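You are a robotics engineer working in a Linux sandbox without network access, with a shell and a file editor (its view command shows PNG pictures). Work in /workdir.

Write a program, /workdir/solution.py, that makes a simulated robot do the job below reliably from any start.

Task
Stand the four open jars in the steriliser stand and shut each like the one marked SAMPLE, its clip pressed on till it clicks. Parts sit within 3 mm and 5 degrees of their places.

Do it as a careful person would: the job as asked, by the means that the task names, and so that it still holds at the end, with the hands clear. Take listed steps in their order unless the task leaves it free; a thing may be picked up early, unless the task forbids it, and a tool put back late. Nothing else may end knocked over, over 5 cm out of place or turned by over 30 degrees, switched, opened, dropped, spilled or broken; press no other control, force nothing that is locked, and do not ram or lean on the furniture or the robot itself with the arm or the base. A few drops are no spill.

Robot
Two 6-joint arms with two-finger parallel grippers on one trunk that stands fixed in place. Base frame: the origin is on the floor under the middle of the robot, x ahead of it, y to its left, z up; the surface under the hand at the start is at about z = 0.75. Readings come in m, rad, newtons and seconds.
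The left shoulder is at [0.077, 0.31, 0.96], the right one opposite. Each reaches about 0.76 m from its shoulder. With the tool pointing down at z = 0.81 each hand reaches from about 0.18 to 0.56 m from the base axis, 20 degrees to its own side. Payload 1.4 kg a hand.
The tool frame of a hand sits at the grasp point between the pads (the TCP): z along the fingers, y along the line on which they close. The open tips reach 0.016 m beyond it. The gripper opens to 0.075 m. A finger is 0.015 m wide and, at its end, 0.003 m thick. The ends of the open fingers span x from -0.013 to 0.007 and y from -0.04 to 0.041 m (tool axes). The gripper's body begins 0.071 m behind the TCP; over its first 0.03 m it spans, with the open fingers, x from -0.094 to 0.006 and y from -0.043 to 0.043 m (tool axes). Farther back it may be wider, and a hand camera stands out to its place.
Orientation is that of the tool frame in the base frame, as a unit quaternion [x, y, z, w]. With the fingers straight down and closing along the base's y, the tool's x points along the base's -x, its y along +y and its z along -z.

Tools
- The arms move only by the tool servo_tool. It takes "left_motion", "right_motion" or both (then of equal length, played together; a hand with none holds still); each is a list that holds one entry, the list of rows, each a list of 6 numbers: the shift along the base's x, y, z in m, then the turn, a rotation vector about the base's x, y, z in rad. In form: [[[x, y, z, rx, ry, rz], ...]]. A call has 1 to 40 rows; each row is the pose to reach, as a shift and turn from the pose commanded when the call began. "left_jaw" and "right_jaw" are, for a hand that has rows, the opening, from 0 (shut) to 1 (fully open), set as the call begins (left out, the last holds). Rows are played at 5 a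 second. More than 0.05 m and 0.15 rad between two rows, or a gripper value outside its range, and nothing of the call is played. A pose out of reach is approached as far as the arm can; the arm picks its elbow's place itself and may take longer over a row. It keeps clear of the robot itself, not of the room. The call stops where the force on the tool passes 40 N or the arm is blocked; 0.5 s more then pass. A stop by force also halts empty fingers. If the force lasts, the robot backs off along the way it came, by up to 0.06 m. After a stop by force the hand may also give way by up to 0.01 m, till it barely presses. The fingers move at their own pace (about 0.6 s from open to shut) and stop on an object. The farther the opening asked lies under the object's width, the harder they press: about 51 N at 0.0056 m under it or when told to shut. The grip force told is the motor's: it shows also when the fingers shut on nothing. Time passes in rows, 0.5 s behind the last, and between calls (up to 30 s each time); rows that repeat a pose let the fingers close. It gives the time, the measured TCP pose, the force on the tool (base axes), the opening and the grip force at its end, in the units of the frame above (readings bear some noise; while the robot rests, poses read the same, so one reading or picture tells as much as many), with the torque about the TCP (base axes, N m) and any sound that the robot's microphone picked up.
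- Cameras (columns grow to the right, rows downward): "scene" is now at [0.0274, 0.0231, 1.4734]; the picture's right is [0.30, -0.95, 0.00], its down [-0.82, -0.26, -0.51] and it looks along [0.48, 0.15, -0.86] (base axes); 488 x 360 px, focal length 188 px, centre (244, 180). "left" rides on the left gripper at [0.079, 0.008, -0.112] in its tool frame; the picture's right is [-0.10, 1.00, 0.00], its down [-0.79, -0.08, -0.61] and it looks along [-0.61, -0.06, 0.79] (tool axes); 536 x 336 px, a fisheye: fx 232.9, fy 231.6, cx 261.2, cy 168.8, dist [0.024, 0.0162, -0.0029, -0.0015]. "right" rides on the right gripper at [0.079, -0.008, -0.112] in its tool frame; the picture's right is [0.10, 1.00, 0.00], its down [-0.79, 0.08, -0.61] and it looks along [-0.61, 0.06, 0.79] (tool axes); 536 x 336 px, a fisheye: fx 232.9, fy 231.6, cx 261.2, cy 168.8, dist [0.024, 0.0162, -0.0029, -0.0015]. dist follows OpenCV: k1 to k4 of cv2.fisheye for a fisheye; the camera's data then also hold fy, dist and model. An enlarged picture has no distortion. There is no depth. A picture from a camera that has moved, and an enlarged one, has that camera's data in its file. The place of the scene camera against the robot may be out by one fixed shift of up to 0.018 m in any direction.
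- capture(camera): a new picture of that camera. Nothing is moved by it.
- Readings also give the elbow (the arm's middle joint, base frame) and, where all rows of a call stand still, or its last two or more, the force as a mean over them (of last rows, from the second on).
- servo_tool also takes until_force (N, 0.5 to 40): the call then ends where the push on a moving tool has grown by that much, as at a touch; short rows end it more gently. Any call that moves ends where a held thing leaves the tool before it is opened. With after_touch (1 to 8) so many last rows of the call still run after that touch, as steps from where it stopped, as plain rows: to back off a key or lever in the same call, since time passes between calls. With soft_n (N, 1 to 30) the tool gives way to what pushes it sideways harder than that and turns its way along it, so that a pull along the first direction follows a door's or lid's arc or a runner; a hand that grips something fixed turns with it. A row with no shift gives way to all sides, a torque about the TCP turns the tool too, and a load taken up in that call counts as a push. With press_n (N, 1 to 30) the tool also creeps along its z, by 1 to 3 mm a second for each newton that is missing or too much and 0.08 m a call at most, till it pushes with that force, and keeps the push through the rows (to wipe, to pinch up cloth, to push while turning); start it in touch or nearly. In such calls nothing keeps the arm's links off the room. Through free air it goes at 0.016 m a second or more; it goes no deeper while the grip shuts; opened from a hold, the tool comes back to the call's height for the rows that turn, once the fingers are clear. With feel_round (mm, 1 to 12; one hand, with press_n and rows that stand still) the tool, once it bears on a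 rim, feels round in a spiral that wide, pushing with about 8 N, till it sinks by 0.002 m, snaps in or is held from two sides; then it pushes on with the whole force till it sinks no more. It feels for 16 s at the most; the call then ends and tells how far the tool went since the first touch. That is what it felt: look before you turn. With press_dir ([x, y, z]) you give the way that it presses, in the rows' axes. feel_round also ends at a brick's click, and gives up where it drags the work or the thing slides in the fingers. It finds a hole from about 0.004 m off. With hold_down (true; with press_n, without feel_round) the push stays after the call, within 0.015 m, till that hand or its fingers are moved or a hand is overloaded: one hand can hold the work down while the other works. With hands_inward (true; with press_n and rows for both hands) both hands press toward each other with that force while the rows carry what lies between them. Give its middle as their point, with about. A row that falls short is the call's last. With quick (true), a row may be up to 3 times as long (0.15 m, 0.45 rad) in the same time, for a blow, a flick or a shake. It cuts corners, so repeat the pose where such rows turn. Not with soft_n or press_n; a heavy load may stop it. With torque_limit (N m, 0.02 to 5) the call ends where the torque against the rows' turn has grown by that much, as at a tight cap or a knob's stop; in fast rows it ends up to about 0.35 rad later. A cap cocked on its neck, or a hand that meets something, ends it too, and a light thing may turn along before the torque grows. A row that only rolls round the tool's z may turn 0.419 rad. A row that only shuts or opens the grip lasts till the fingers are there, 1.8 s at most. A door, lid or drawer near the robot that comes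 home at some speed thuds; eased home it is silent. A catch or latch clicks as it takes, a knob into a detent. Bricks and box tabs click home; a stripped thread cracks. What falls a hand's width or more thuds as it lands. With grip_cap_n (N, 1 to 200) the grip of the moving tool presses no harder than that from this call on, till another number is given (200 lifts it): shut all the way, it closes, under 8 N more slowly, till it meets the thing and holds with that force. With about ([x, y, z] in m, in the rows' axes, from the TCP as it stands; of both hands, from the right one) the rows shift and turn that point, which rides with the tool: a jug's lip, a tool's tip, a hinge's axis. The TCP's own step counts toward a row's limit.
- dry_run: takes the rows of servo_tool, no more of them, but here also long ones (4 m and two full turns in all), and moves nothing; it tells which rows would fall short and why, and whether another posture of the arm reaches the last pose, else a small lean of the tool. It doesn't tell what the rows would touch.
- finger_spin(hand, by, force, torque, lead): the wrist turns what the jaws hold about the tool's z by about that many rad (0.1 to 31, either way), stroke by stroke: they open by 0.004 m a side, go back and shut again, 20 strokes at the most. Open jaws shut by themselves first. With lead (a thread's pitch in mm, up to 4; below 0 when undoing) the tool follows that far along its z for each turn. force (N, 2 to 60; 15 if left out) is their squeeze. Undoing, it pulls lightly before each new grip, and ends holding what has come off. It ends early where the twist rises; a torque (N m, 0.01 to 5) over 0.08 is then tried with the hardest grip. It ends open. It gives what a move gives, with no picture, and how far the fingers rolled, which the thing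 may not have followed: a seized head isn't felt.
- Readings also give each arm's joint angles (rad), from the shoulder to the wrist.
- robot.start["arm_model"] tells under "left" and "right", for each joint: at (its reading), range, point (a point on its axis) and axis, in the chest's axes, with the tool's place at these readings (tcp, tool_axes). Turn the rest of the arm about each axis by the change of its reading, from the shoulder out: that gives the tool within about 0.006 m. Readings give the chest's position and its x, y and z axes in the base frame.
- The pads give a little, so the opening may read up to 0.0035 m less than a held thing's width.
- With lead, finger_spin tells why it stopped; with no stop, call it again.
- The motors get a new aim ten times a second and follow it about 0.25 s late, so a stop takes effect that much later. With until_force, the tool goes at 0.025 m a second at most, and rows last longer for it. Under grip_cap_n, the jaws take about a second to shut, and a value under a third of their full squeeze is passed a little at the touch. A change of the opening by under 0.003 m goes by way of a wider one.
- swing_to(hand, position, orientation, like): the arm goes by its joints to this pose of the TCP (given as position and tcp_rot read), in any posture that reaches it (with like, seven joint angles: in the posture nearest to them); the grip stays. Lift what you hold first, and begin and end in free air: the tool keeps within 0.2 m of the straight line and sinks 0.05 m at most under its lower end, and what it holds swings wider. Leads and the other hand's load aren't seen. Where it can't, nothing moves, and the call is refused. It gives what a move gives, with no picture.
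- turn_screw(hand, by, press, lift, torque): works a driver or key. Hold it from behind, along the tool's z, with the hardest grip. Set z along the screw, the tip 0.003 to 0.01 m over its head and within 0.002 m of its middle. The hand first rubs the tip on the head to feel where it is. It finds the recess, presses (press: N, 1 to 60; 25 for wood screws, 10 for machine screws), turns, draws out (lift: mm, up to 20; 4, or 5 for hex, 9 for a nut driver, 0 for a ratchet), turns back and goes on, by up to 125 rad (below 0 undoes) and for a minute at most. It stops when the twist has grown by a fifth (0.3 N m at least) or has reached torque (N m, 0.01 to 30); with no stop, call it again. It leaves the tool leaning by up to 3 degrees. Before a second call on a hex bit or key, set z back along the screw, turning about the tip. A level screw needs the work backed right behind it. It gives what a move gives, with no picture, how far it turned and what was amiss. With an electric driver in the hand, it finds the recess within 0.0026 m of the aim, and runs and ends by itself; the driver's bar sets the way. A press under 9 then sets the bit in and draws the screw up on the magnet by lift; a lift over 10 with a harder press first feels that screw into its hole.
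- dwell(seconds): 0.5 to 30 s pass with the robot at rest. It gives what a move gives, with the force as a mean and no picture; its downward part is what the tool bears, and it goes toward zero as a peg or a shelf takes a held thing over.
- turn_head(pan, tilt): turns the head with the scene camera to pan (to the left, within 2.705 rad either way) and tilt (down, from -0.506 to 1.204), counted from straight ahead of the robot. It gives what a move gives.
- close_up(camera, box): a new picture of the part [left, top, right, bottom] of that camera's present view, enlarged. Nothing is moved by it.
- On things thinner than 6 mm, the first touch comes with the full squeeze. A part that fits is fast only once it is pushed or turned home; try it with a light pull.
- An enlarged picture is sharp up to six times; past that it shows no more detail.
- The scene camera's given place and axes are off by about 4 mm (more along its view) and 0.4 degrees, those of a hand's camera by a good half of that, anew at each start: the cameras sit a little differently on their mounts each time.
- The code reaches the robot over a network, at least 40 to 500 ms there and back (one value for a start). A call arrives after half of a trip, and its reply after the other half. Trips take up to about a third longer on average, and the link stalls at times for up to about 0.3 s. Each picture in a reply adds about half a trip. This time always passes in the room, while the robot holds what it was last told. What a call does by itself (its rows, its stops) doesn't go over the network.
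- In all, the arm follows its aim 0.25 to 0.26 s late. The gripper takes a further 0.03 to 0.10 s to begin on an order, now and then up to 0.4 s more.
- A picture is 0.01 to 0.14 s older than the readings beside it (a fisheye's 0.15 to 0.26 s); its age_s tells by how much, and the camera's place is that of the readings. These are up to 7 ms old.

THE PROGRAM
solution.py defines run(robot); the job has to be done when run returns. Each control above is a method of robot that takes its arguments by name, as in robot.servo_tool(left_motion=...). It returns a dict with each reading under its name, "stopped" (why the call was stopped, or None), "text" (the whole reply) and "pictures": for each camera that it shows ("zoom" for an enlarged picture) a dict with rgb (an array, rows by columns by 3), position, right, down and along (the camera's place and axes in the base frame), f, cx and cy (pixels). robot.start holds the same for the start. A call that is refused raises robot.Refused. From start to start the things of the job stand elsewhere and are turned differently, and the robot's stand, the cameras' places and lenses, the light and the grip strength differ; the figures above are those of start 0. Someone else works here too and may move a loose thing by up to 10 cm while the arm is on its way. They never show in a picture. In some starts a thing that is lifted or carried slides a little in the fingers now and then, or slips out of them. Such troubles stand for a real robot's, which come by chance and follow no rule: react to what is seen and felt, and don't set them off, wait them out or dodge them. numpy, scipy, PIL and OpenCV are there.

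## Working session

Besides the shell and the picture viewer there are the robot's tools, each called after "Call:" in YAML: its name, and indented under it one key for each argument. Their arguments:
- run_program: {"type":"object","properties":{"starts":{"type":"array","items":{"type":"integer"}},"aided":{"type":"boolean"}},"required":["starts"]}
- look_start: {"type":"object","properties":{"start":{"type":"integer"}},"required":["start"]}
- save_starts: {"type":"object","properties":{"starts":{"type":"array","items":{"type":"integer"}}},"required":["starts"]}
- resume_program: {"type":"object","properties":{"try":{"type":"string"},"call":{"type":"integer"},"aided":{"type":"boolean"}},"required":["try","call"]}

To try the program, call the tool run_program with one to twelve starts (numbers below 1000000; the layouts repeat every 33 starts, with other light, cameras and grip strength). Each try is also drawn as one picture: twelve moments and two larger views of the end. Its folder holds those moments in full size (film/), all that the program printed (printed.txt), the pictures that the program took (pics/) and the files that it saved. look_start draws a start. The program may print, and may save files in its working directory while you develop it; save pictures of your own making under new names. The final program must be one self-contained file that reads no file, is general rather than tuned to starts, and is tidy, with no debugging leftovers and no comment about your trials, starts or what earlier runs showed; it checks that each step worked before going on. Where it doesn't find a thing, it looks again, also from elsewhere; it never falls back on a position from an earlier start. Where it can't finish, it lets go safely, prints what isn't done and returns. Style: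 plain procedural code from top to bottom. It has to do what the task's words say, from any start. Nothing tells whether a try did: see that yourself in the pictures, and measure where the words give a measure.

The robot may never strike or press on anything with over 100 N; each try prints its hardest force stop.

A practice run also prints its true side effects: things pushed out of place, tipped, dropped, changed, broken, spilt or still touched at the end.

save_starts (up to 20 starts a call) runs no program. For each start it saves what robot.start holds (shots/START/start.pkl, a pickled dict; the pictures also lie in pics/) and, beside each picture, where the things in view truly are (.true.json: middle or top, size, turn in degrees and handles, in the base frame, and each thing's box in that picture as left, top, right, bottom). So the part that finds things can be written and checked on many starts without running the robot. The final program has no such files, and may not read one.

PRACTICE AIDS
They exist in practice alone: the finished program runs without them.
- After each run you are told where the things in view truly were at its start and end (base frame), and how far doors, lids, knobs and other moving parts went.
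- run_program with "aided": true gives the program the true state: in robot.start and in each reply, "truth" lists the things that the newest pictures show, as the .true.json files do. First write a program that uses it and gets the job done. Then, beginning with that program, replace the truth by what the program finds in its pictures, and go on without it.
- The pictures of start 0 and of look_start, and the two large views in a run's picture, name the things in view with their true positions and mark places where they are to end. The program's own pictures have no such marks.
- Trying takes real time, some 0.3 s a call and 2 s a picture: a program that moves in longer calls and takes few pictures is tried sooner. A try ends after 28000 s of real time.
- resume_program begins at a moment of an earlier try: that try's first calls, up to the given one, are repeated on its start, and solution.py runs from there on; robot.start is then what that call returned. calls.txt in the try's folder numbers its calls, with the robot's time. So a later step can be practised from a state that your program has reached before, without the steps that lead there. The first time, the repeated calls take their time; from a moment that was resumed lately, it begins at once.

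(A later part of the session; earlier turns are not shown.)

Call:
run_program:
  starts: [1,11,12,14,15,17,21,24,25,26,27,28]
  aided: true

```text
start 1: the program ran to its end; ended at 17 s after 13 calls; force stops 0; side effects: none; picture: runs/023_start1/film.png
truly, at the start (base frame, m): steriliser stand middle [0.51, 0.06, 0.783], turned -90.0 degrees; ratatouille jar middle [0.388, 0.268, 0.799], turned -90.0 degrees; orange rubber ring middle [0.379, 0.425, 0.777], turned 90.0 degrees; glass jar lid middle [0.32, 0.146, 0.769], turned 158.0 degrees; ratatouille jar middle [0.32, 0.056, 0.799], turned 162.0 degrees; orange rubber ring middle [0.453, 0.425, 0.777], turned 105.0 degrees; glass jar lid middle [0.37, -0.205, 0.769], turned -90.0 degrees; ratatouille jar middle [0.695, 0.059, 0.787], turned -1.0 degrees; orange rubber ring middle [0.527, 0.425, 0.777], turned 120.0 degrees; glass jar lid middle [0.401, -0.294, 0.769], turned -132.0 degrees; ratatouille jar middle [0.54, 0.33, 0.799], turned 105.0 degrees; orange rubber ring middle [0.601, 0.425, 0.777], turned 135.0 degrees; glass jar lid middle [0.693, -0.028, 0.757], turned -135.0 degrees; steel spring clip middle [0.7, -0.223, 0.771], turned 143.0 degrees; steel spring clip middle [0.564, -0.197, 0.783], turned -65.0 degrees; steel spring clip middle [0.47, -0.138, 0.783], turned -170.0 degrees
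truly, at the end (base frame, m): steriliser stand middle [0.51, 0.06, 0.783], turned -90.0 degrees; ratatouille jar middle [0.388, 0.268, 0.799], turned -90.0 degrees; orange rubber ring middle [0.379, 0.425, 0.777], turned 90.0 degrees; glass jar lid middle [0.32, 0.146, 0.769], turned 158.0 degrees; ratatouille jar middle [0.32, 0.056, 0.799], turned 162.0 degrees; orange rubber ring middle [0.453, 0.425, 0.777], turned 105.0 degrees; glass jar lid middle [0.37, -0.205, 0.769], turned -90.0 degrees; ratatouille jar middle [0.695, 0.059, 0.787], turned -1.0 degrees; orange rubber ring middle [0.527, 0.425, 0.777], turned 120.0 degrees; glass jar lid middle [0.401, -0.294, 0.769], turned -132.0 degrees; ratatouille jar middle [0.54, 0.33, 0.799], turned 105.0 degrees; orange rubber ring middle [0.601, 0.425, 0.777], turned 135.0 degrees; glass jar lid middle [0.693, -0.028, 0.757], turned -135.0 degrees; steel spring clip middle [0.7, -0.223, 0.771], turned 143.0 degrees; steel spring clip middle [0.564, -0.197, 0.783], turned -65.0 degrees; steel spring clip middle [0.47, -0.138, 0.783], turned -170.0 degrees

start 11: the program ran to its end; ended at 24 s after 13 calls; force stops 0; side effects: none; picture: runs/023_start11/film.png
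truly, at the start (base frame, m): steriliser stand middle [0.51, 0.174, 0.783], turned -90.0 degrees; ratatouille jar middle [0.721, 0.14, 0.778], turned 94.0 degrees; orange rubber ring middle [0.378, 0.539, 0.777], turned 90.0 degrees; glass jar lid middle [0.373, -0.085, 0.769], turned -163.0 degrees; ratatouille jar middle [0.677, 0.353, 0.787], turned 151.0 degrees; orange rubber ring middle [0.452, 0.539, 0.777], turned 105.0 degrees; glass jar lid middle [0.469, -0.173, 0.769], turned -161.0 degrees; ratatouille jar middle [0.557, 0.347, 0.799], turned 46.0 degrees; orange rubber ring middle [0.526, 0.539, 0.777], turned 120.0 degrees; glass jar lid middle [0.329, 0.203, 0.769], turned -136.0 degrees; ratatouille jar middle [0.446, 0.379, 0.799], turned -95.0 degrees; orange rubber ring middle [0.6, 0.539, 0.777], turned 135.0 degrees; glass jar lid middle [0.318, 0.029, 0.769], turned -173.0 degrees; steel spring clip middle [0.409, 0.032, 0.783], turned 180.0 degrees; steel spring clip middle [0.585, -0.009, 0.783], turned -157.0 degrees; steel spring clip middle [0.384, -0.19, 0.783], turned 134.0 degrees
truly, at the end (base frame, m): steriliser stand middle [0.51, 0.174, 0.783], turned -90.0 degrees; ratatouille jar middle [0.721, 0.14, 0.778], turned 94.0 degrees; orange rubber ring middle [0.378, 0.539, 0.777], turned 90.0 degrees; glass jar lid middle [0.373, -0.085, 0.769], turned -163.0 degrees; ratatouille jar middle [0.677, 0.353, 0.787], turned 151.0 degrees; orange rubber ring middle [0.452, 0.539, 0.777], turned 105.0 degrees; glass jar lid middle [0.469, -0.173, 0.769], turned -161.0 degrees; ratatouille jar middle [0.557, 0.347, 0.799], turned 46.0 degrees; orange rubber ring middle [0.526, 0.539, 0.777], turned 120.0 degrees; glass jar lid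 middle [0.329, 0.203, 0.769], turned -136.0 degrees; ratatouille jar middle [0.446, 0.379, 0.799], turned -95.0 degrees; orange rubber ring middle [0.6, 0.539, 0.777], turned 135.0 degrees; glass jar lid middle [0.318, 0.029, 0.769], turned -173.0 degrees; steel spring clip middle [0.409, 0.032, 0.783], turned 180.0 degrees; steel spring clip middle [0.585, -0.009, 0.783], turned -157.0 degrees; steel spring clip middle [0.384, -0.19, 0.783], turned 134.0 degrees

start 12: the program ran to its end; ended at 19 s after 13 calls; force stops 0; side effects: none; picture: runs/023_start12/film.png
truly, at the start (base frame, m): steriliser stand middle [0.56, 0.16, 0.783], turned -90.0 degrees; ratatouille jar middle [0.459, 0.331, 0.799], turned -31.0 degrees; orange rubber ring middle [0.429, 0.525, 0.777], turned 90.0 degrees; glass jar lid middle [0.388, 0.239, 0.769], turned 65.0 degrees; ratatouille jar middle [0.47, 0.43, 0.799], turned -25.0 degrees; orange rubber ring middle [0.503, 0.525, 0.777], turned 105.0 degrees; glass jar lid middle [0.396, -0.119, 0.769], turned -162.0 degrees; ratatouille jar middle [0.552, 0.313, 0.799], turned -90.0 degrees; orange rubber ring middle [0.577, 0.525, 0.777], turned 120.0 degrees; glass jar lid middle [0.737, -0.155, 0.757], turned -131.0 degrees; ratatouille jar middle [0.728, 0.294, 0.787], turned -61.0 degrees; orange rubber ring middle [0.651, 0.525, 0.777], turned 135.0 degrees; glass jar lid middle [0.38, 0.14, 0.769], turned -178.0 degrees; steel spring clip middle [0.391, -0.184, 0.777], turned 176.0 degrees; steel spring clip middle [0.741, 0.042, 0.771], turned -129.0 degrees; steel spring clip middle [0.714, 0.146, 0.777], turned -138.0 degrees
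truly, at the end (base frame, m): steriliser stand middle [0.56, 0.16, 0.783], turned -90.0 degrees; ratatouille jar middle [0.459, 0.331, 0.799], turned -31.0 degrees; orange rubber ring middle [0.429, 0.525, 0.777], turned 90.0 degrees; glass jar lid middle [0.388, 0.239, 0.769], turned 65.0 degrees; ratatouille jar middle [0.47, 0.43, 0.799], turned -25.0 degrees; orange rubber ring middle [0.503, 0.525, 0.777], turned 105.0 degrees; glass jar lid middle [0.396, -0.119, 0.769], turned -162.0 degrees; ratatouille jar middle [0.552, 0.313, 0.799], turned -90.0 degrees; orange rubber ring middle [0.577, 0.525, 0.777], turned 120.0 degrees; glass jar lid middle [0.737, -0.155, 0.757], turned -131.0 degrees; ratatouille jar middle [0.728, 0.294, 0.787], turned -61.0 degrees; orange rubber ring middle [0.651, 0.525, 0.777], turned 135.0 degrees; glass jar lid middle [0.38, 0.14, 0.769], turned -178.0 degrees; steel spring clip middle [0.391, -0.184, 0.777], turned 176.0 degrees; steel spring clip middle [0.741, 0.042, 0.771], turned -129.0 degrees; steel spring clip middle [0.714, 0.146, 0.777], turned -138.0 degrees

start 14: the program ran to its end; ended at 24 s after 13 calls; force stops 0; side effects: none; picture: runs/023_start14/film.png
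truly, at the start (base frame, m): steriliser stand middle [0.502, 0.144, 0.783], turned -90.0 degrees; ratatouille jar middle [0.355, 0.331, 0.799], turned 65.0 degrees; orange rubber ring middle [0.372, 0.509, 0.777], turned 90.0 degrees; glass jar lid middle [0.32, -0.031, 0.769], turned 111.0 degrees; ratatouille jar middle [0.628, 0.346, 0.799], turned 36.0 degrees; orange rubber ring middle [0.446, 0.509, 0.777], turned 105.0 degrees; glass jar lid middle [0.35, -0.172, 0.769], turned 153.0 degrees; ratatouille jar middle [0.685, 0.259, 0.787], turned -99.0 degrees; orange rubber ring middle [0.52, 0.509, 0.777], turned 120.0 degrees; glass jar lid middle [0.32, 0.064, 0.769], turned -158.0 degrees; ratatouille jar middle [0.532, 0.414, 0.799], turned 105.0 degrees; orange rubber ring middle [0.594, 0.509, 0.777], turned 135.0 degrees; glass jar lid middle [0.692, 0.027, 0.757], turned 175.0 degrees; steel spring clip middle [0.7, -0.032, 0.771], turned -6.0 degrees; steel spring clip middle [0.542, -0.027, 0.783], turned -92.0 degrees; steel spring clip middle [0.481, -0.019, 0.783], turned -155.0 degrees
truly, at the end (base frame, m): steriliser stand middle [0.502, 0.144, 0.783], turned -90.0 degrees; ratatouille jar middle [0.355, 0.331, 0.799], turned 65.0 degrees; orange rubber ring middle [0.372, 0.509, 0.777], turned 90.0 degrees; glass jar lid middle [0.32, -0.031, 0.769], turned 111.0 degrees; ratatouille jar middle [0.628, 0.346, 0.799], turned 36.0 degrees; orange rubber ring middle [0.446, 0.509, 0.777], turned 105.0 degrees; glass jar lid middle [0.35, -0.172, 0.769], turned 153.0 degrees; ratatouille jar middle [0.685, 0.259, 0.787], turned -99.0 degrees; orange rubber ring middle [0.52, 0.509, 0.777], turned 120.0 degrees; glass jar lid middle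 [0.32, 0.064, 0.769], turned -158.0 degrees; ratatouille jar middle [0.532, 0.414, 0.799], turned 105.0 degrees; orange rubber ring middle [0.594, 0.509, 0.777], turned 135.0 degrees; glass jar lid middle [0.692, 0.027, 0.757], turned 175.0 degrees; steel spring clip middle [0.7, -0.032, 0.771], turned -6.0 degrees; steel spring clip middle [0.542, -0.027, 0.783], turned -92.0 degrees; steel spring clip middle [0.481, -0.019, 0.783], turned -155.0 degrees

start 15: the program ran to its end; ended at 22 s after 13 calls; force stops 0; side effects: none; picture: runs/023_start15/film.png
truly, at the start (base frame, m): steriliser stand middle [0.473, 0.201, 0.783], turned -173.0 degrees; ratatouille jar middle [0.318, 0.386, 0.799], turned 62.0 degrees; orange rubber ring middle [0.329, 0.575, 0.777], turned 90.0 degrees; glass jar lid middle [0.267, 0.023, 0.769], turned 20.0 degrees; ratatouille jar middle [0.37, 0.48, 0.799], turned -25.0 degrees; orange rubber ring middle [0.403, 0.575, 0.777], turned 105.0 degrees; glass jar lid middle [0.319, -0.147, 0.769], turned 30.0 degrees; ratatouille jar middle [0.557, 0.409, 0.799], turned -58.0 degrees; orange rubber ring middle [0.477, 0.575, 0.777], turned 120.0 degrees; glass jar lid middle [0.295, 0.131, 0.769], turned 12.0 degrees; ratatouille jar middle [0.267, 0.29, 0.799], turned 139.0 degrees; orange rubber ring middle [0.551, 0.575, 0.777], turned 135.0 degrees; glass jar lid middle [0.423, -0.103, 0.769], turned -56.0 degrees; steel spring clip middle [0.63, 0.044, 0.771], turned 116.0 degrees; steel spring clip middle [0.635, -0.047, 0.771], turned -60.0 degrees; steel spring clip middle [0.648, 0.268, 0.771], turned -146.0 degrees
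truly, at the end (base frame, m): steriliser stand middle [0.473, 0.201, 0.783], turned -173.0 degrees; ratatouille jar middle [0.318, 0.386, 0.799], turned 62.0 degrees; orange rubber ring middle [0.329, 0.575, 0.777], turned 90.0 degrees; glass jar lid middle [0.267, 0.023, 0.769], turned 20.0 degrees; ratatouille jar middle [0.37, 0.48, 0.799], turned -25.0 degrees; orange rubber ring middle [0.403, 0.575, 0.777], turned 105.0 degrees; glass jar lid middle [0.319, -0.147, 0.769], turned 30.0 degrees; ratatouille jar middle [0.557, 0.409, 0.799], turned -58.0 degrees; orange rubber ring middle [0.477, 0.575, 0.777], turned 120.0 degrees; glass jar lid middle [0.295, 0.131, 0.769], turned 12.0 degrees; ratatouille jar middle [0.267, 0.29, 0.799], turned 139.0 degrees; orange rubber ring middle [0.551, 0.575, 0.777], turned 135.0 degrees; glass jar lid middle [0.423, -0.103, 0.769], turned -56.0 degrees; steel spring clip middle [0.63, 0.044, 0.771], turned 116.0 degrees; steel spring clip middle [0.635, -0.047, 0.771], turned -60.0 degrees; steel spring clip middle [0.648, 0.268, 0.771], turned -146.0 degrees

start 17: the program ran to its end; ended at 20 s after 13 calls; force stops 0; side effects: none; picture: runs/023_start17/film.png
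truly, at the start (base frame, m): steriliser stand middle [0.408, 0.046, 0.783], turned -90.0 degrees; ratatouille jar middle [0.28, 0.22, 0.799], turned -65.0 degrees; orange rubber ring middle [0.276, 0.411, 0.777], turned 90.0 degrees; glass jar lid middle [0.263, -0.302, 0.769], turned 120.0 degrees; ratatouille jar middle [0.571, 0.216, 0.787], turned -25.0 degrees; orange rubber ring middle [0.35, 0.411, 0.777], turned 105.0 degrees; glass jar lid middle [0.226, -0.161, 0.769], turned 139.0 degrees; ratatouille jar middle [0.438, 0.221, 0.799], turned 40.0 degrees; orange rubber ring middle [0.424, 0.411, 0.777], turned 120.0 degrees; glass jar lid middle [0.385, -0.134, 0.769], turned -52.0 degrees; ratatouille jar middle [0.437, 0.316, 0.799], turned 105.0 degrees; orange rubber ring middle [0.498, 0.412, 0.777], turned 135.0 degrees; glass jar lid middle [0.523, -0.114, 0.769], turned 132.0 degrees; steel spring clip middle [0.567, -0.023, 0.777], turned 169.0 degrees; steel spring clip middle [0.267, -0.039, 0.783], turned -67.0 degrees; steel spring clip middle [0.561, -0.198, 0.771], turned 92.0 degrees
truly, at the end (base frame, m): steriliser stand middle [0.408, 0.046, 0.783], turned -90.0 degrees; ratatouille jar middle [0.28, 0.22, 0.799], turned -65.0 degrees; orange rubber ring middle [0.276, 0.411, 0.777], turned 90.0 degrees; glass jar lid middle [0.263, -0.302, 0.769], turned 120.0 degrees; ratatouille jar middle [0.571, 0.216, 0.787], turned -25.0 degrees; orange rubber ring middle [0.35, 0.411, 0.777], turned 105.0 degrees; glass jar lid middle [0.226, -0.161, 0.769], turned 139.0 degrees; ratatouille jar middle [0.438, 0.221, 0.799], turned 40.0 degrees; orange rubber ring middle [0.424, 0.411, 0.777], turned 120.0 degrees; glass jar lid middle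 [0.385, -0.134, 0.769], turned -52.0 degrees; ratatouille jar middle [0.437, 0.316, 0.799], turned 105.0 degrees; orange rubber ring middle [0.498, 0.412, 0.777], turned 135.0 degrees; glass jar lid middle [0.523, -0.114, 0.769], turned 132.0 degrees; steel spring clip middle [0.567, -0.023, 0.777], turned 169.0 degrees; steel spring clip middle [0.267, -0.039, 0.783], turned -67.0 degrees; steel spring clip middle [0.561, -0.198, 0.771], turned 92.0 degrees

start 21: the program ran to its end; ended at 18 s after 13 calls; force stops 0; side effects: none; picture: runs/023_start21/film.png
truly, at the start (base frame, m): steriliser stand middle [0.337, 0.052, 0.783], turned 90.0 degrees; ratatouille jar middle [0.245, 0.218, 0.799], turned -19.0 degrees; orange rubber ring middle [0.301, 0.434, 0.777], turned 89.0 degrees; glass jar lid middle [0.545, 0.035, 0.769], turned 136.0 degrees; ratatouille jar middle [0.341, 0.338, 0.799], turned -26.0 degrees; orange rubber ring middle [0.375, 0.433, 0.777], turned 104.0 degrees; glass jar lid middle [0.231, -0.16, 0.769], turned -37.0 degrees; ratatouille jar middle [0.507, 0.219, 0.799], turned 19.0 degrees; orange rubber ring middle [0.449, 0.432, 0.777], turned 119.0 degrees; glass jar lid middle [0.369, -0.107, 0.769], turned -91.0 degrees; ratatouille jar middle [0.375, 0.232, 0.799], turned -147.0 degrees; orange rubber ring middle [0.523, 0.431, 0.777], turned 134.0 degrees; glass jar lid middle [0.343, -0.288, 0.769], turned -52.0 degrees; steel spring clip middle [0.364, -0.196, 0.783], turned 120.0 degrees; steel spring clip middle [0.508, 0.126, 0.783], turned -49.0 degrees; steel spring clip middle [0.522, -0.084, 0.783], turned -7.0 degrees
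truly, at the end (base frame, m): steriliser stand middle [0.337, 0.052, 0.783], turned 90.0 degrees; ratatouille jar middle [0.245, 0.218, 0.799], turned -19.0 degrees; orange rubber ring middle [0.301, 0.434, 0.777], turned 89.0 degrees; glass jar lid middle [0.545, 0.035, 0.769], turned 136.0 degrees; ratatouille jar middle [0.341, 0.338, 0.799], turned -26.0 degrees; orange rubber ring middle [0.375, 0.433, 0.777], turned 104.0 degrees; glass jar lid middle [0.231, -0.16, 0.769], turned -37.0 degrees; ratatouille jar middle [0.507, 0.219, 0.799], turned 19.0 degrees; orange rubber ring middle [0.449, 0.432, 0.777], turned 119.0 degrees; glass jar lid middle [0.369, -0.107, 0.769], turned -91.0 degrees; ratatouille jar middle [0.375, 0.232, 0.799], turned -147.0 degrees; orange rubber ring middle [0.523, 0.431, 0.777], turned 134.0 degrees; glass jar lid middle [0.343, -0.288, 0.769], turned -52.0 degrees; steel spring clip middle [0.364, -0.196, 0.783], turned 120.0 degrees; steel spring clip middle [0.508, 0.126, 0.783], turned -49.0 degrees; steel spring clip middle [0.522, -0.084, 0.783], turned -7.0 degrees

start 24: the program ran to its end; ended at 17 s after 13 calls; force stops 0; side effects: none; picture: runs/023_start24/film.png
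truly, at the start (base frame, m): steriliser stand middle [0.452, 0.051, 0.783], turned -90.0 degrees; ratatouille jar middle [0.335, 0.232, 0.799], turned 171.0 degrees; orange rubber ring middle [0.319, 0.415, 0.777], turned 90.0 degrees; glass jar lid middle [0.341, -0.12, 0.769], turned 109.0 degrees; ratatouille jar middle [0.361, 0.321, 0.799], turned -25.0 degrees; orange rubber ring middle [0.393, 0.416, 0.777], turned 105.0 degrees; glass jar lid middle [0.392, -0.304, 0.769], turned 145.0 degrees; ratatouille jar middle [0.517, 0.255, 0.799], turned 74.0 degrees; orange rubber ring middle [0.467, 0.416, 0.777], turned 120.0 degrees; glass jar lid middle [0.548, -0.121, 0.769], turned -69.0 degrees; ratatouille jar middle [0.645, 0.237, 0.787], turned -92.0 degrees; orange rubber ring middle [0.541, 0.417, 0.777], turned 135.0 degrees; glass jar lid middle [0.283, -0.221, 0.769], turned -102.0 degrees; steel spring clip middle [0.617, -0.284, 0.771], turned 128.0 degrees; steel spring clip middle [0.527, -0.204, 0.783], turned -32.0 degrees; steel spring clip middle [0.294, 0.012, 0.783], turned 77.0 degrees
truly, at the end (base frame, m): steriliser stand middle [0.452, 0.051, 0.783], turned -90.0 degrees; ratatouille jar middle [0.335, 0.232, 0.799], turned 171.0 degrees; orange rubber ring middle [0.319, 0.415, 0.777], turned 90.0 degrees; glass jar lid middle [0.341, -0.12, 0.769], turned 109.0 degrees; ratatouille jar middle [0.361, 0.321, 0.799], turned -25.0 degrees; orange rubber ring middle [0.393, 0.416, 0.777], turned 105.0 degrees; glass jar lid middle [0.392, -0.304, 0.769], turned 145.0 degrees; ratatouille jar middle [0.517, 0.255, 0.799], turned 74.0 degrees; orange rubber ring middle [0.467, 0.416, 0.777], turned 120.0 degrees; glass jar lid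 middle [0.548, -0.121, 0.769], turned -69.0 degrees; ratatouille jar middle [0.645, 0.237, 0.787], turned -92.0 degrees; orange rubber ring middle [0.541, 0.417, 0.777], turned 135.0 degrees; glass jar lid middle [0.283, -0.221, 0.769], turned -102.0 degrees; steel spring clip middle [0.617, -0.284, 0.771], turned 128.0 degrees; steel spring clip middle [0.527, -0.204, 0.783], turned -32.0 degrees; steel spring clip middle [0.294, 0.012, 0.783], turned 77.0 degrees

start 25: the program ran to its end; ended at 18 s after 13 calls; force stops 0; side effects: none; picture: runs/023_start25/film.png
truly, at the start (base frame, m): steriliser stand middle [0.46, 0.21, 0.783], turned -90.0 degrees; ratatouille jar middle [0.293, 0.302, 0.799], turned 128.0 degrees; orange rubber ring middle [0.329, 0.575, 0.777], turned 90.0 degrees; glass jar lid middle [0.285, -0.017, 0.769], turned 120.0 degrees; ratatouille jar middle [0.37, 0.48, 0.799], turned -25.0 degrees; orange rubber ring middle [0.403, 0.575, 0.777], turned 105.0 degrees; glass jar lid middle [0.272, 0.172, 0.769], turned 16.0 degrees; ratatouille jar middle [0.446, 0.371, 0.799], turned 61.0 degrees; orange rubber ring middle [0.477, 0.575, 0.777], turned 120.0 degrees; glass jar lid middle [0.409, -0.137, 0.769], turned 87.0 degrees; ratatouille jar middle [0.49, 0.48, 0.799], turned 105.0 degrees; orange rubber ring middle [0.551, 0.575, 0.777], turned 135.0 degrees; glass jar lid middle [0.626, -0.005, 0.757], turned -28.0 degrees; steel spring clip middle [0.467, 0.002, 0.783], turned -7.0 degrees; steel spring clip middle [0.638, 0.094, 0.771], turned 156.0 degrees; steel spring clip middle [0.376, 0.005, 0.783], turned -157.0 degrees
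truly, at the end (base frame, m): steriliser stand middle [0.46, 0.21, 0.783], turned -90.0 degrees; ratatouille jar middle [0.293, 0.302, 0.799], turned 128.0 degrees; orange rubber ring middle [0.329, 0.575, 0.777], turned 90.0 degrees; glass jar lid middle [0.285, -0.017, 0.769], turned 120.0 degrees; ratatouille jar middle [0.37, 0.48, 0.799], turned -25.0 degrees; orange rubber ring middle [0.403, 0.575, 0.777], turned 105.0 degrees; glass jar lid middle [0.272, 0.172, 0.769], turned 16.0 degrees; ratatouille jar middle [0.446, 0.371, 0.799], turned 61.0 degrees; orange rubber ring middle [0.477, 0.575, 0.777], turned 120.0 degrees; glass jar lid middle [0.409, -0.137, 0.769], turned 87.0 degrees; ratatouille jar middle [0.49, 0.48, 0.799], turned 105.0 degrees; orange rubber ring middle [0.551, 0.575, 0.777], turned 135.0 degrees; glass jar lid middle [0.626, -0.005, 0.757], turned -28.0 degrees; steel spring clip middle [0.467, 0.002, 0.783], turned -7.0 degrees; steel spring clip middle [0.638, 0.094, 0.771], turned 156.0 degrees; steel spring clip middle [0.376, 0.005, 0.783], turned -157.0 degrees

start 26: the program ran to its end; ended at 19 s after 13 calls; force stops 0; side effects: none; picture: runs/023_start26/film.png
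truly, at the start (base frame, m): steriliser stand middle [0.516, 0.141, 0.783], turned -91.0 degrees; ratatouille jar middle [0.57, 0.315, 0.799], turned 48.0 degrees; orange rubber ring middle [0.391, 0.508, 0.777], turned 89.0 degrees; glass jar lid middle [0.4, -0.225, 0.769], turned 83.0 degrees; ratatouille jar middle [0.43, 0.412, 0.799], turned -26.0 degrees; orange rubber ring middle [0.465, 0.507, 0.777], turned 104.0 degrees; glass jar lid middle [0.334, -0.061, 0.769], turned 112.0 degrees; ratatouille jar middle [0.327, 0.337, 0.799], turned 43.0 degrees; orange rubber ring middle [0.539, 0.505, 0.777], turned 119.0 degrees; glass jar lid middle [0.327, 0.136, 0.769], turned -51.0 degrees; ratatouille jar middle [0.681, 0.256, 0.787], turned -2.0 degrees; orange rubber ring middle [0.613, 0.504, 0.777], turned 134.0 degrees; glass jar lid middle [0.457, -0.123, 0.769], turned -91.0 degrees; steel spring clip middle [0.7, 0.052, 0.771], turned 101.0 degrees; steel spring clip middle [0.489, -0.208, 0.783], turned -62.0 degrees; steel spring clip middle [0.564, -0.128, 0.783], turned -124.0 degrees
truly, at the end (base frame, m): steriliser stand middle [0.516, 0.141, 0.783], turned -91.0 degrees; ratatouille jar middle [0.57, 0.315, 0.799], turned 48.0 degrees; orange rubber ring middle [0.391, 0.508, 0.777], turned 89.0 degrees; glass jar lid middle [0.4, -0.225, 0.769], turned 83.0 degrees; ratatouille jar middle [0.43, 0.412, 0.799], turned -26.0 degrees; orange rubber ring middle [0.465, 0.507, 0.777], turned 104.0 degrees; glass jar lid middle [0.334, -0.061, 0.769], turned 112.0 degrees; ratatouille jar middle [0.327, 0.337, 0.799], turned 43.0 degrees; orange rubber ring middle [0.539, 0.505, 0.777], turned 119.0 degrees; glass jar lid middle [0.327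, 0.136, 0.769], turned -51.0 degrees; ratatouille jar middle [0.681, 0.256, 0.787], turned -2.0 degrees; orange rubber ring middle [0.613, 0.504, 0.777], turned 134.0 degrees; glass jar lid middle [0.457, -0.123, 0.769], turned -91.0 degrees; steel spring clip middle [0.7, 0.052, 0.771], turned 101.0 degrees; steel spring clip middle [0.489, -0.208, 0.783], turned -62.0 degrees; steel spring clip middle [0.564, -0.128, 0.783], turned -124.0 degrees

start 27: the program ran to its end; ended at 24 s after 13 calls; force stops 0; side effects: none; picture: runs/023_start27/film.png
truly, at the start (base frame, m): steriliser stand middle [0.46, 0.11, 0.783], turned -90.0 degrees; ratatouille jar middle [0.295, 0.268, 0.799], turned -1.0 degrees; orange rubber ring middle [0.329, 0.475, 0.777], turned 90.0 degrees; glass jar lid middle [0.375, -0.065, 0.769], turned 179.0 degrees; ratatouille jar middle [0.271, 0.1, 0.799], turned -82.0 degrees; orange rubber ring middle [0.403, 0.475, 0.777], turned 105.0 degrees; glass jar lid middle [0.278, -0.237, 0.769], turned 45.0 degrees; ratatouille jar middle [0.531, 0.294, 0.799], turned -168.0 degrees; orange rubber ring middle [0.477, 0.475, 0.777], turned 120.0 degrees; glass jar lid middle [0.644, -0.072, 0.757], turned 72.0 degrees; ratatouille jar middle [0.627, 0.293, 0.787], turned -32.0 degrees; orange rubber ring middle [0.551, 0.475, 0.777], turned 135.0 degrees; glass jar lid middle [0.287, -0.073, 0.769], turned 168.0 degrees; steel spring clip middle [0.381, -0.246, 0.783], turned 23.0 degrees; steel spring clip middle [0.28, 0.001, 0.777], turned -23.0 degrees; steel spring clip middle [0.613, 0.11, 0.777], turned 149.0 degrees
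truly, at the end (base frame, m): steriliser stand middle [0.46, 0.11, 0.783], turned -90.0 degrees; ratatouille jar middle [0.295, 0.268, 0.799], turned -1.0 degrees; orange rubber ring middle [0.329, 0.475, 0.777], turned 90.0 degrees; glass jar lid middle [0.375, -0.065, 0.769], turned 179.0 degrees; ratatouille jar middle [0.271, 0.1, 0.799], turned -82.0 degrees; orange rubber ring middle [0.403, 0.475, 0.777], turned 105.0 degrees; glass jar lid middle [0.278, -0.237, 0.769], turned 45.0 degrees; ratatouille jar middle [0.531, 0.294, 0.799], turned -168.0 degrees; orange rubber ring middle [0.477, 0.475, 0.777], turned 120.0 degrees; glass jar lid middle [0.644, -0.072, 0.757], turned 72.0 degrees; ratatouille jar middle [0.627, 0.293, 0.787], turned -32.0 degrees; orange rubber ring middle [0.551, 0.475, 0.777], turned 135.0 degrees; glass jar lid middle [0.287, -0.073, 0.769], turned 168.0 degrees; steel spring clip middle [0.381, -0.246, 0.783], turned 23.0 degrees; steel spring clip middle [0.28, 0.001, 0.777], turned -23.0 degrees; steel spring clip middle [0.613, 0.11, 0.777], turned 149.0 degrees

start 28: the program ran to its end; ended at 20 s after 13 calls; force stops 0; side effects: none; picture: runs/023_start28/film.png
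truly, at the start (base frame, m): steriliser stand middle [0.41, 0.11, 0.783], turned -90.0 degrees; ratatouille jar middle [0.23, 0.151, 0.799], turned -137.0 degrees; orange rubber ring middle [0.279, 0.475, 0.777], turned 90.0 degrees; glass jar lid middle [0.218, -0.051, 0.769], turned 122.0 degrees; ratatouille jar middle [0.346, 0.301, 0.799], turned 100.0 degrees; orange rubber ring middle [0.353, 0.475, 0.777], turned 105.0 degrees; glass jar lid middle [0.243, -0.206, 0.769], turned 165.0 degrees; ratatouille jar middle [0.614, 0.304, 0.778], turned -94.0 degrees; orange rubber ring middle [0.427, 0.475, 0.777], turned 120.0 degrees; glass jar lid middle [0.446, -0.058, 0.769], turned -92.0 degrees; ratatouille jar middle [0.225, 0.254, 0.799], turned -89.0 degrees; orange rubber ring middle [0.501, 0.475, 0.777], turned 135.0 degrees; glass jar lid middle [0.594, -0.033, 0.757], turned -4.0 degrees; steel spring clip middle [0.368, -0.175, 0.783], turned 84.0 degrees; steel spring clip middle [0.567, -0.101, 0.777], turned 25.0 degrees; steel spring clip middle [0.599, 0.12, 0.771], turned -55.0 degrees
truly, at the end (base frame, m): steriliser stand middle [0.41, 0.11, 0.783], turned -90.0 degrees; ratatouille jar middle [0.23, 0.151, 0.799], turned -137.0 degrees; orange rubber ring middle [0.279, 0.475, 0.777], turned 90.0 degrees; glass jar lid middle [0.218, -0.051, 0.769], turned 122.0 degrees; ratatouille jar middle [0.346, 0.301, 0.799], turned 100.0 degrees; orange rubber ring middle [0.353, 0.475, 0.777], turned 105.0 degrees; glass jar lid middle [0.243, -0.206, 0.769], turned 165.0 degrees; ratatouille jar middle [0.614, 0.304, 0.778], turned -94.0 degrees; orange rubber ring middle [0.427, 0.475, 0.777], turned 120.0 degrees; glass jar lid middle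 [0.446, -0.058, 0.769], turned -92.0 degrees; ratatouille jar middle [0.225, 0.254, 0.799], turned -89.0 degrees; orange rubber ring middle [0.501, 0.475, 0.777], turned 135.0 degrees; glass jar lid middle [0.594, -0.033, 0.757], turned -4.0 degrees; steel spring clip middle [0.368, -0.175, 0.783], turned 84.0 degrees; steel spring clip middle [0.567, -0.101, 0.777], turned 25.0 degrees; steel spring clip middle [0.599, 0.12, 0.771], turned -55.0 degrees
```

Call:
run_program:
  starts: [30,31,32,22,23,29]
  aided: true

```text
start 30: the program ran to its end; ended at 19 s after 13 calls; force stops 0; side effects: none; picture: runs/024_start30/film.png
truly, at the start (base frame, m): steriliser stand middle [0.404, 0.219, 0.783], turned -91.0 degrees; ratatouille jar middle [0.247, 0.135, 0.799], turned -163.0 degrees; orange rubber ring middle [0.278, 0.586, 0.777], turned 89.0 degrees; glass jar lid middle [0.595, -0.059, 0.757], turned 141.0 degrees; ratatouille jar middle [0.234, 0.239, 0.799], turned 145.0 degrees; orange rubber ring middle [0.352, 0.585, 0.777], turned 104.0 degrees; glass jar lid middle [0.26, -0.044, 0.769], turned -91.0 degrees; ratatouille jar middle [0.302, 0.383, 0.799], turned 23.0 degrees; orange rubber ring middle [0.426, 0.584, 0.777], turned 119.0 degrees; glass jar lid middle [0.413, 0.006, 0.769], turned 80.0 degrees; ratatouille jar middle [0.533, 0.392, 0.799], turned 75.0 degrees; orange rubber ring middle [0.5, 0.583, 0.777], turned 134.0 degrees; glass jar lid middle [0.504, 0.049, 0.769], turned -38.0 degrees; steel spring clip middle [0.586, 0.171, 0.771], turned -147.0 degrees; steel spring clip middle [0.226, -0.121, 0.783], turned -90.0 degrees; steel spring clip middle [0.3, -0.125, 0.783], turned -72.0 degrees
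truly, at the end (base frame, m): steriliser stand middle [0.404, 0.219, 0.783], turned -91.0 degrees; ratatouille jar middle [0.247, 0.135, 0.799], turned -163.0 degrees; orange rubber ring middle [0.278, 0.586, 0.777], turned 89.0 degrees; glass jar lid middle [0.595, -0.059, 0.757], turned 141.0 degrees; ratatouille jar middle [0.234, 0.239, 0.799], turned 145.0 degrees; orange rubber ring middle [0.352, 0.585, 0.777], turned 104.0 degrees; glass jar lid middle [0.26, -0.044, 0.769], turned -91.0 degrees; ratatouille jar middle [0.302, 0.383, 0.799], turned 23.0 degrees; orange rubber ring middle [0.426, 0.584, 0.777], turned 119.0 degrees; glass jar lid middle [0.413, 0.006, 0.769], turned 80.0 degrees; ratatouille jar middle [0.533, 0.392, 0.799], turned 75.0 degrees; orange rubber ring middle [0.5, 0.583, 0.777], turned 134.0 degrees; glass jar lid middle [0.504, 0.049, 0.769], turned -38.0 degrees; steel spring clip middle [0.586, 0.171, 0.771], turned -147.0 degrees; steel spring clip middle [0.226, -0.121, 0.783], turned -90.0 degrees; steel spring clip middle [0.3, -0.125, 0.783], turned -72.0 degrees

start 31: the program ran to its end; ended at 22 s after 13 calls; force stops 0; side effects: none; picture: runs/024_start31/film.png
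truly, at the start (base frame, m): steriliser stand middle [0.46, 0.06, 0.783], turned -90.0 degrees; ratatouille jar middle [0.283, 0.065, 0.799], turned -73.0 degrees; orange rubber ring middle [0.329, 0.425, 0.777], turned 90.0 degrees; glass jar lid middle [0.317, -0.294, 0.769], turned 48.0 degrees; ratatouille jar middle [0.292, 0.244, 0.799], turned -82.0 degrees; orange rubber ring middle [0.403, 0.425, 0.777], turned 105.0 degrees; glass jar lid middle [0.27, -0.165, 0.769], turned -108.0 degrees; ratatouille jar middle [0.666, 0.246, 0.778], turned -99.0 degrees; orange rubber ring middle [0.477, 0.425, 0.777], turned 120.0 degrees; glass jar lid middle [0.624, -0.275, 0.757], turned 85.0 degrees; ratatouille jar middle [0.456, 0.248, 0.799], turned -95.0 degrees; orange rubber ring middle [0.551, 0.425, 0.777], turned 135.0 degrees; glass jar lid middle [0.64, -0.099, 0.757], turned -82.0 degrees; steel spring clip middle [0.509, -0.14, 0.783], turned 173.0 degrees; steel spring clip middle [0.42, -0.11, 0.783], turned -3.0 degrees; steel spring clip middle [0.429, -0.268, 0.783], turned -58.0 degrees
truly, at the end (base frame, m): steriliser stand middle [0.46, 0.06, 0.783], turned -90.0 degrees; ratatouille jar middle [0.283, 0.065, 0.799], turned -73.0 degrees; orange rubber ring middle [0.329, 0.425, 0.777], turned 90.0 degrees; glass jar lid middle [0.317, -0.294, 0.769], turned 48.0 degrees; ratatouille jar middle [0.292, 0.244, 0.799], turned -82.0 degrees; orange rubber ring middle [0.403, 0.425, 0.777], turned 105.0 degrees; glass jar lid middle [0.27, -0.165, 0.769], turned -108.0 degrees; ratatouille jar middle [0.666, 0.246, 0.778], turned -99.0 degrees; orange rubber ring middle [0.477, 0.425, 0.777], turned 120.0 degrees; glass jar lid middle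 [0.624, -0.275, 0.757], turned 85.0 degrees; ratatouille jar middle [0.456, 0.248, 0.799], turned -95.0 degrees; orange rubber ring middle [0.551, 0.425, 0.777], turned 135.0 degrees; glass jar lid middle [0.64, -0.099, 0.757], turned -82.0 degrees; steel spring clip middle [0.509, -0.14, 0.783], turned 173.0 degrees; steel spring clip middle [0.42, -0.11, 0.783], turned -3.0 degrees; steel spring clip middle [0.429, -0.268, 0.783], turned -58.0 degrees

start 32: the program ran to its end; ended at 23 s after 13 calls; force stops 0; side effects: none; picture: runs/024_start32/film.png
truly, at the start (base frame, m): steriliser stand middle [0.41, 0.16, 0.783], turned -90.0 degrees; ratatouille jar middle [0.241, 0.303, 0.799], turned -40.0 degrees; orange rubber ring middle [0.279, 0.525, 0.777], turned 90.0 degrees; glass jar lid middle [0.27, -0.015, 0.769], turned -90.0 degrees; ratatouille jar middle [0.32, 0.43, 0.799], turned -25.0 degrees; orange rubber ring middle [0.353, 0.525, 0.777], turned 105.0 degrees; glass jar lid middle [0.212, -0.159, 0.769], turned 64.0 degrees; ratatouille jar middle [0.577, 0.104, 0.787], turned -145.0 degrees; orange rubber ring middle [0.427, 0.525, 0.777], turned 120.0 degrees; glass jar lid middle [0.257, 0.165, 0.769], turned 1.0 degrees; ratatouille jar middle [0.598, 0.31, 0.787], turned -126.0 degrees; orange rubber ring middle [0.501, 0.525, 0.777], turned 135.0 degrees; glass jar lid middle [0.353, -0.18, 0.769], turned 140.0 degrees; steel spring clip middle [0.563, 0.211, 0.777], turned -179.0 degrees; steel spring clip middle [0.511, -0.055, 0.783], turned -89.0 degrees; steel spring clip middle [0.563, -0.09, 0.777], turned -4.0 degrees
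truly, at the end (base frame, m): steriliser stand middle [0.41, 0.16, 0.783], turned -90.0 degrees; ratatouille jar middle [0.241, 0.303, 0.799], turned -40.0 degrees; orange rubber ring middle [0.279, 0.525, 0.777], turned 90.0 degrees; glass jar lid middle [0.27, -0.015, 0.769], turned -90.0 degrees; ratatouille jar middle [0.32, 0.43, 0.799], turned -25.0 degrees; orange rubber ring middle [0.353, 0.525, 0.777], turned 105.0 degrees; glass jar lid middle [0.212, -0.159, 0.769], turned 64.0 degrees; ratatouille jar middle [0.577, 0.104, 0.787], turned -145.0 degrees; orange rubber ring middle [0.427, 0.525, 0.777], turned 120.0 degrees; glass jar lid middle [0.257, 0.165, 0.769], turned 1.0 degrees; ratatouille jar middle [0.598, 0.31, 0.787], turned -126.0 degrees; orange rubber ring middle [0.501, 0.525, 0.777], turned 135.0 degrees; glass jar lid middle [0.353, -0.18, 0.769], turned 140.0 degrees; steel spring clip middle [0.563, 0.211, 0.777], turned -179.0 degrees; steel spring clip middle [0.511, -0.055, 0.783], turned -89.0 degrees; steel spring clip middle [0.563, -0.09, 0.777], turned -4.0 degrees

start 22: the program ran to its end; ended at 21 s after 13 calls; force stops 0; side effects: none; picture: runs/024_start22/film.png
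truly, at the start (base frame, m): steriliser stand middle [0.41, 0.06, 0.783], turned -90.0 degrees; ratatouille jar middle [0.243, 0.025, 0.799], turned 134.0 degrees; orange rubber ring middle [0.279, 0.425, 0.777], turned 90.0 degrees; glass jar lid middle [0.347, -0.102, 0.769], turned -54.0 degrees; ratatouille jar middle [0.32, 0.33, 0.799], turned -25.0 degrees; orange rubber ring middle [0.353, 0.425, 0.777], turned 105.0 degrees; glass jar lid middle [0.556, -0.196, 0.766], turned 0.0 degrees; ratatouille jar middle [0.321, 0.238, 0.799], turned -20.0 degrees; orange rubber ring middle [0.427, 0.425, 0.777], turned 120.0 degrees; glass jar lid middle [0.244, 0.148, 0.769], turned 53.0 degrees; ratatouille jar middle [0.531, 0.251, 0.799], turned 162.0 degrees; orange rubber ring middle [0.501, 0.425, 0.777], turned 135.0 degrees; glass jar lid middle [0.216, -0.129, 0.769], turned -100.0 degrees; steel spring clip middle [0.511, -0.107, 0.783], turned -66.0 degrees; steel spring clip middle [0.428, -0.157, 0.783], turned 70.0 degrees; steel spring clip middle [0.565, -0.027, 0.777], turned 9.0 degrees
truly, at the end (base frame, m): steriliser stand middle [0.41, 0.06, 0.783], turned -90.0 degrees; ratatouille jar middle [0.243, 0.025, 0.799], turned 134.0 degrees; orange rubber ring middle [0.279, 0.425, 0.777], turned 90.0 degrees; glass jar lid middle [0.347, -0.102, 0.769], turned -54.0 degrees; ratatouille jar middle [0.32, 0.33, 0.799], turned -25.0 degrees; orange rubber ring middle [0.353, 0.425, 0.777], turned 105.0 degrees; glass jar lid middle [0.556, -0.196, 0.766], turned 0.0 degrees; ratatouille jar middle [0.321, 0.238, 0.799], turned -20.0 degrees; orange rubber ring middle [0.427, 0.425, 0.777], turned 120.0 degrees; glass jar lid middle [0.244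, 0.148, 0.769], turned 53.0 degrees; ratatouille jar middle [0.531, 0.251, 0.799], turned 162.0 degrees; orange rubber ring middle [0.501, 0.425, 0.777], turned 135.0 degrees; glass jar lid middle [0.216, -0.129, 0.769], turned -100.0 degrees; steel spring clip middle [0.511, -0.107, 0.783], turned -66.0 degrees; steel spring clip middle [0.428, -0.157, 0.783], turned 70.0 degrees; steel spring clip middle [0.565, -0.027, 0.777], turned 9.0 degrees

start 23: the program ran to its end; ended at 18 s after 13 calls; force stops 0; side effects: none; picture: runs/024_start23/film.png
truly, at the start (base frame, m): steriliser stand middle [0.409, 0.051, 0.783], turned -91.0 degrees; ratatouille jar middle [0.219, 0.176, 0.799], turned -176.0 degrees; orange rubber ring middle [0.284, 0.418, 0.777], turned 89.0 degrees; glass jar lid middle [0.247, -0.206, 0.769], turned 78.0 degrees; ratatouille jar middle [0.333, 0.222, 0.799], turned 76.0 degrees; orange rubber ring middle [0.358, 0.417, 0.777], turned 104.0 degrees; glass jar lid middle [0.434, -0.109, 0.769], turned 16.0 degrees; ratatouille jar middle [0.473, 0.254, 0.799], turned 89.0 degrees; orange rubber ring middle [0.432, 0.416, 0.777], turned 119.0 degrees; glass jar lid middle [0.282, -0.106, 0.769], turned 178.0 degrees; ratatouille jar middle [0.629, 0.229, 0.778], turned -86.0 degrees; orange rubber ring middle [0.506, 0.414, 0.777], turned 134.0 degrees; glass jar lid middle [0.405, -0.204, 0.769], turned -98.0 degrees; steel spring clip middle [0.566, -0.25, 0.763], turned 109.0 degrees; steel spring clip middle [0.526, -0.162, 0.777], turned 174.0 degrees; steel spring clip middle [0.305, -0.321, 0.783], turned 129.0 degrees
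truly, at the end (base frame, m): steriliser stand middle [0.409, 0.051, 0.783], turned -91.0 degrees; ratatouille jar middle [0.219, 0.176, 0.799], turned -176.0 degrees; orange rubber ring middle [0.284, 0.418, 0.777], turned 89.0 degrees; glass jar lid middle [0.247, -0.206, 0.769], turned 78.0 degrees; ratatouille jar middle [0.333, 0.222, 0.799], turned 76.0 degrees; orange rubber ring middle [0.358, 0.417, 0.777], turned 104.0 degrees; glass jar lid middle [0.434, -0.109, 0.769], turned 16.0 degrees; ratatouille jar middle [0.473, 0.254, 0.799], turned 89.0 degrees; orange rubber ring middle [0.432, 0.416, 0.777], turned 119.0 degrees; glass jar lid middle [0.282, -0.106, 0.769], turned 178.0 degrees; ratatouille jar middle [0.629, 0.229, 0.778], turned -86.0 degrees; orange rubber ring middle [0.506, 0.414, 0.777], turned 134.0 degrees; glass jar lid middle [0.405, -0.204, 0.769], turned -98.0 degrees; steel spring clip middle [0.566, -0.25, 0.763], turned 109.0 degrees; steel spring clip middle [0.526, -0.162, 0.777], turned 174.0 degrees; steel spring clip middle [0.305, -0.321, 0.783], turned 129.0 degrees

start 29: the program ran to its end; ended at 19 s after 13 calls; force stops 0; side effects: none; picture: runs/024_start29/film.png
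truly, at the start (base frame, m): steriliser stand middle [0.464, 0.068, 0.783], turned -91.0 degrees; ratatouille jar middle [0.492, 0.247, 0.799], turned -169.0 degrees; orange rubber ring middle [0.339, 0.435, 0.777], turned 89.0 degrees; glass jar lid middle [0.301, -0.179, 0.769], turned 118.0 degrees; ratatouille jar middle [0.367, 0.253, 0.799], turned 7.0 degrees; orange rubber ring middle [0.413, 0.434, 0.777], turned 104.0 degrees; glass jar lid middle [0.282, -0.274, 0.769], turned 93.0 degrees; ratatouille jar middle [0.601, 0.237, 0.799], turned -27.0 degrees; orange rubber ring middle [0.487, 0.433, 0.777], turned 119.0 degrees; glass jar lid middle [0.625, -0.051, 0.764], turned 158.0 degrees; ratatouille jar middle [0.28, 0.171, 0.799], turned -50.0 degrees; orange rubber ring middle [0.561, 0.432, 0.777], turned 134.0 degrees; glass jar lid middle [0.433, -0.104, 0.769], turned -115.0 degrees; steel spring clip middle [0.304, 0.037, 0.783], turned -170.0 degrees; steel spring clip middle [0.418, -0.203, 0.783], turned 71.0 degrees; steel spring clip middle [0.617, 0.124, 0.777], turned -127.0 degrees
truly, at the end (base frame, m): steriliser stand middle [0.464, 0.068, 0.783], turned -91.0 degrees; ratatouille jar middle [0.492, 0.247, 0.799], turned -169.0 degrees; orange rubber ring middle [0.339, 0.435, 0.777], turned 89.0 degrees; glass jar lid middle [0.301, -0.179, 0.769], turned 118.0 degrees; ratatouille jar middle [0.367, 0.253, 0.799], turned 7.0 degrees; orange rubber ring middle [0.413, 0.434, 0.777], turned 104.0 degrees; glass jar lid middle [0.282, -0.274, 0.769], turned 93.0 degrees; ratatouille jar middle [0.601, 0.237, 0.799], turned -27.0 degrees; orange rubber ring middle [0.487, 0.433, 0.777], turned 119.0 degrees; glass jar lid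 middle [0.625, -0.051, 0.764], turned 158.0 degrees; ratatouille jar middle [0.28, 0.171, 0.799], turned -50.0 degrees; orange rubber ring middle [0.561, 0.432, 0.777], turned 134.0 degrees; glass jar lid middle [0.433, -0.104, 0.769], turned -115.0 degrees; steel spring clip middle [0.304, 0.037, 0.783], turned -170.0 degrees; steel spring clip middle [0.418, -0.203, 0.783], turned 71.0 degrees; steel spring clip middle [0.617, 0.124, 0.777], turned -127.0 degrees
```

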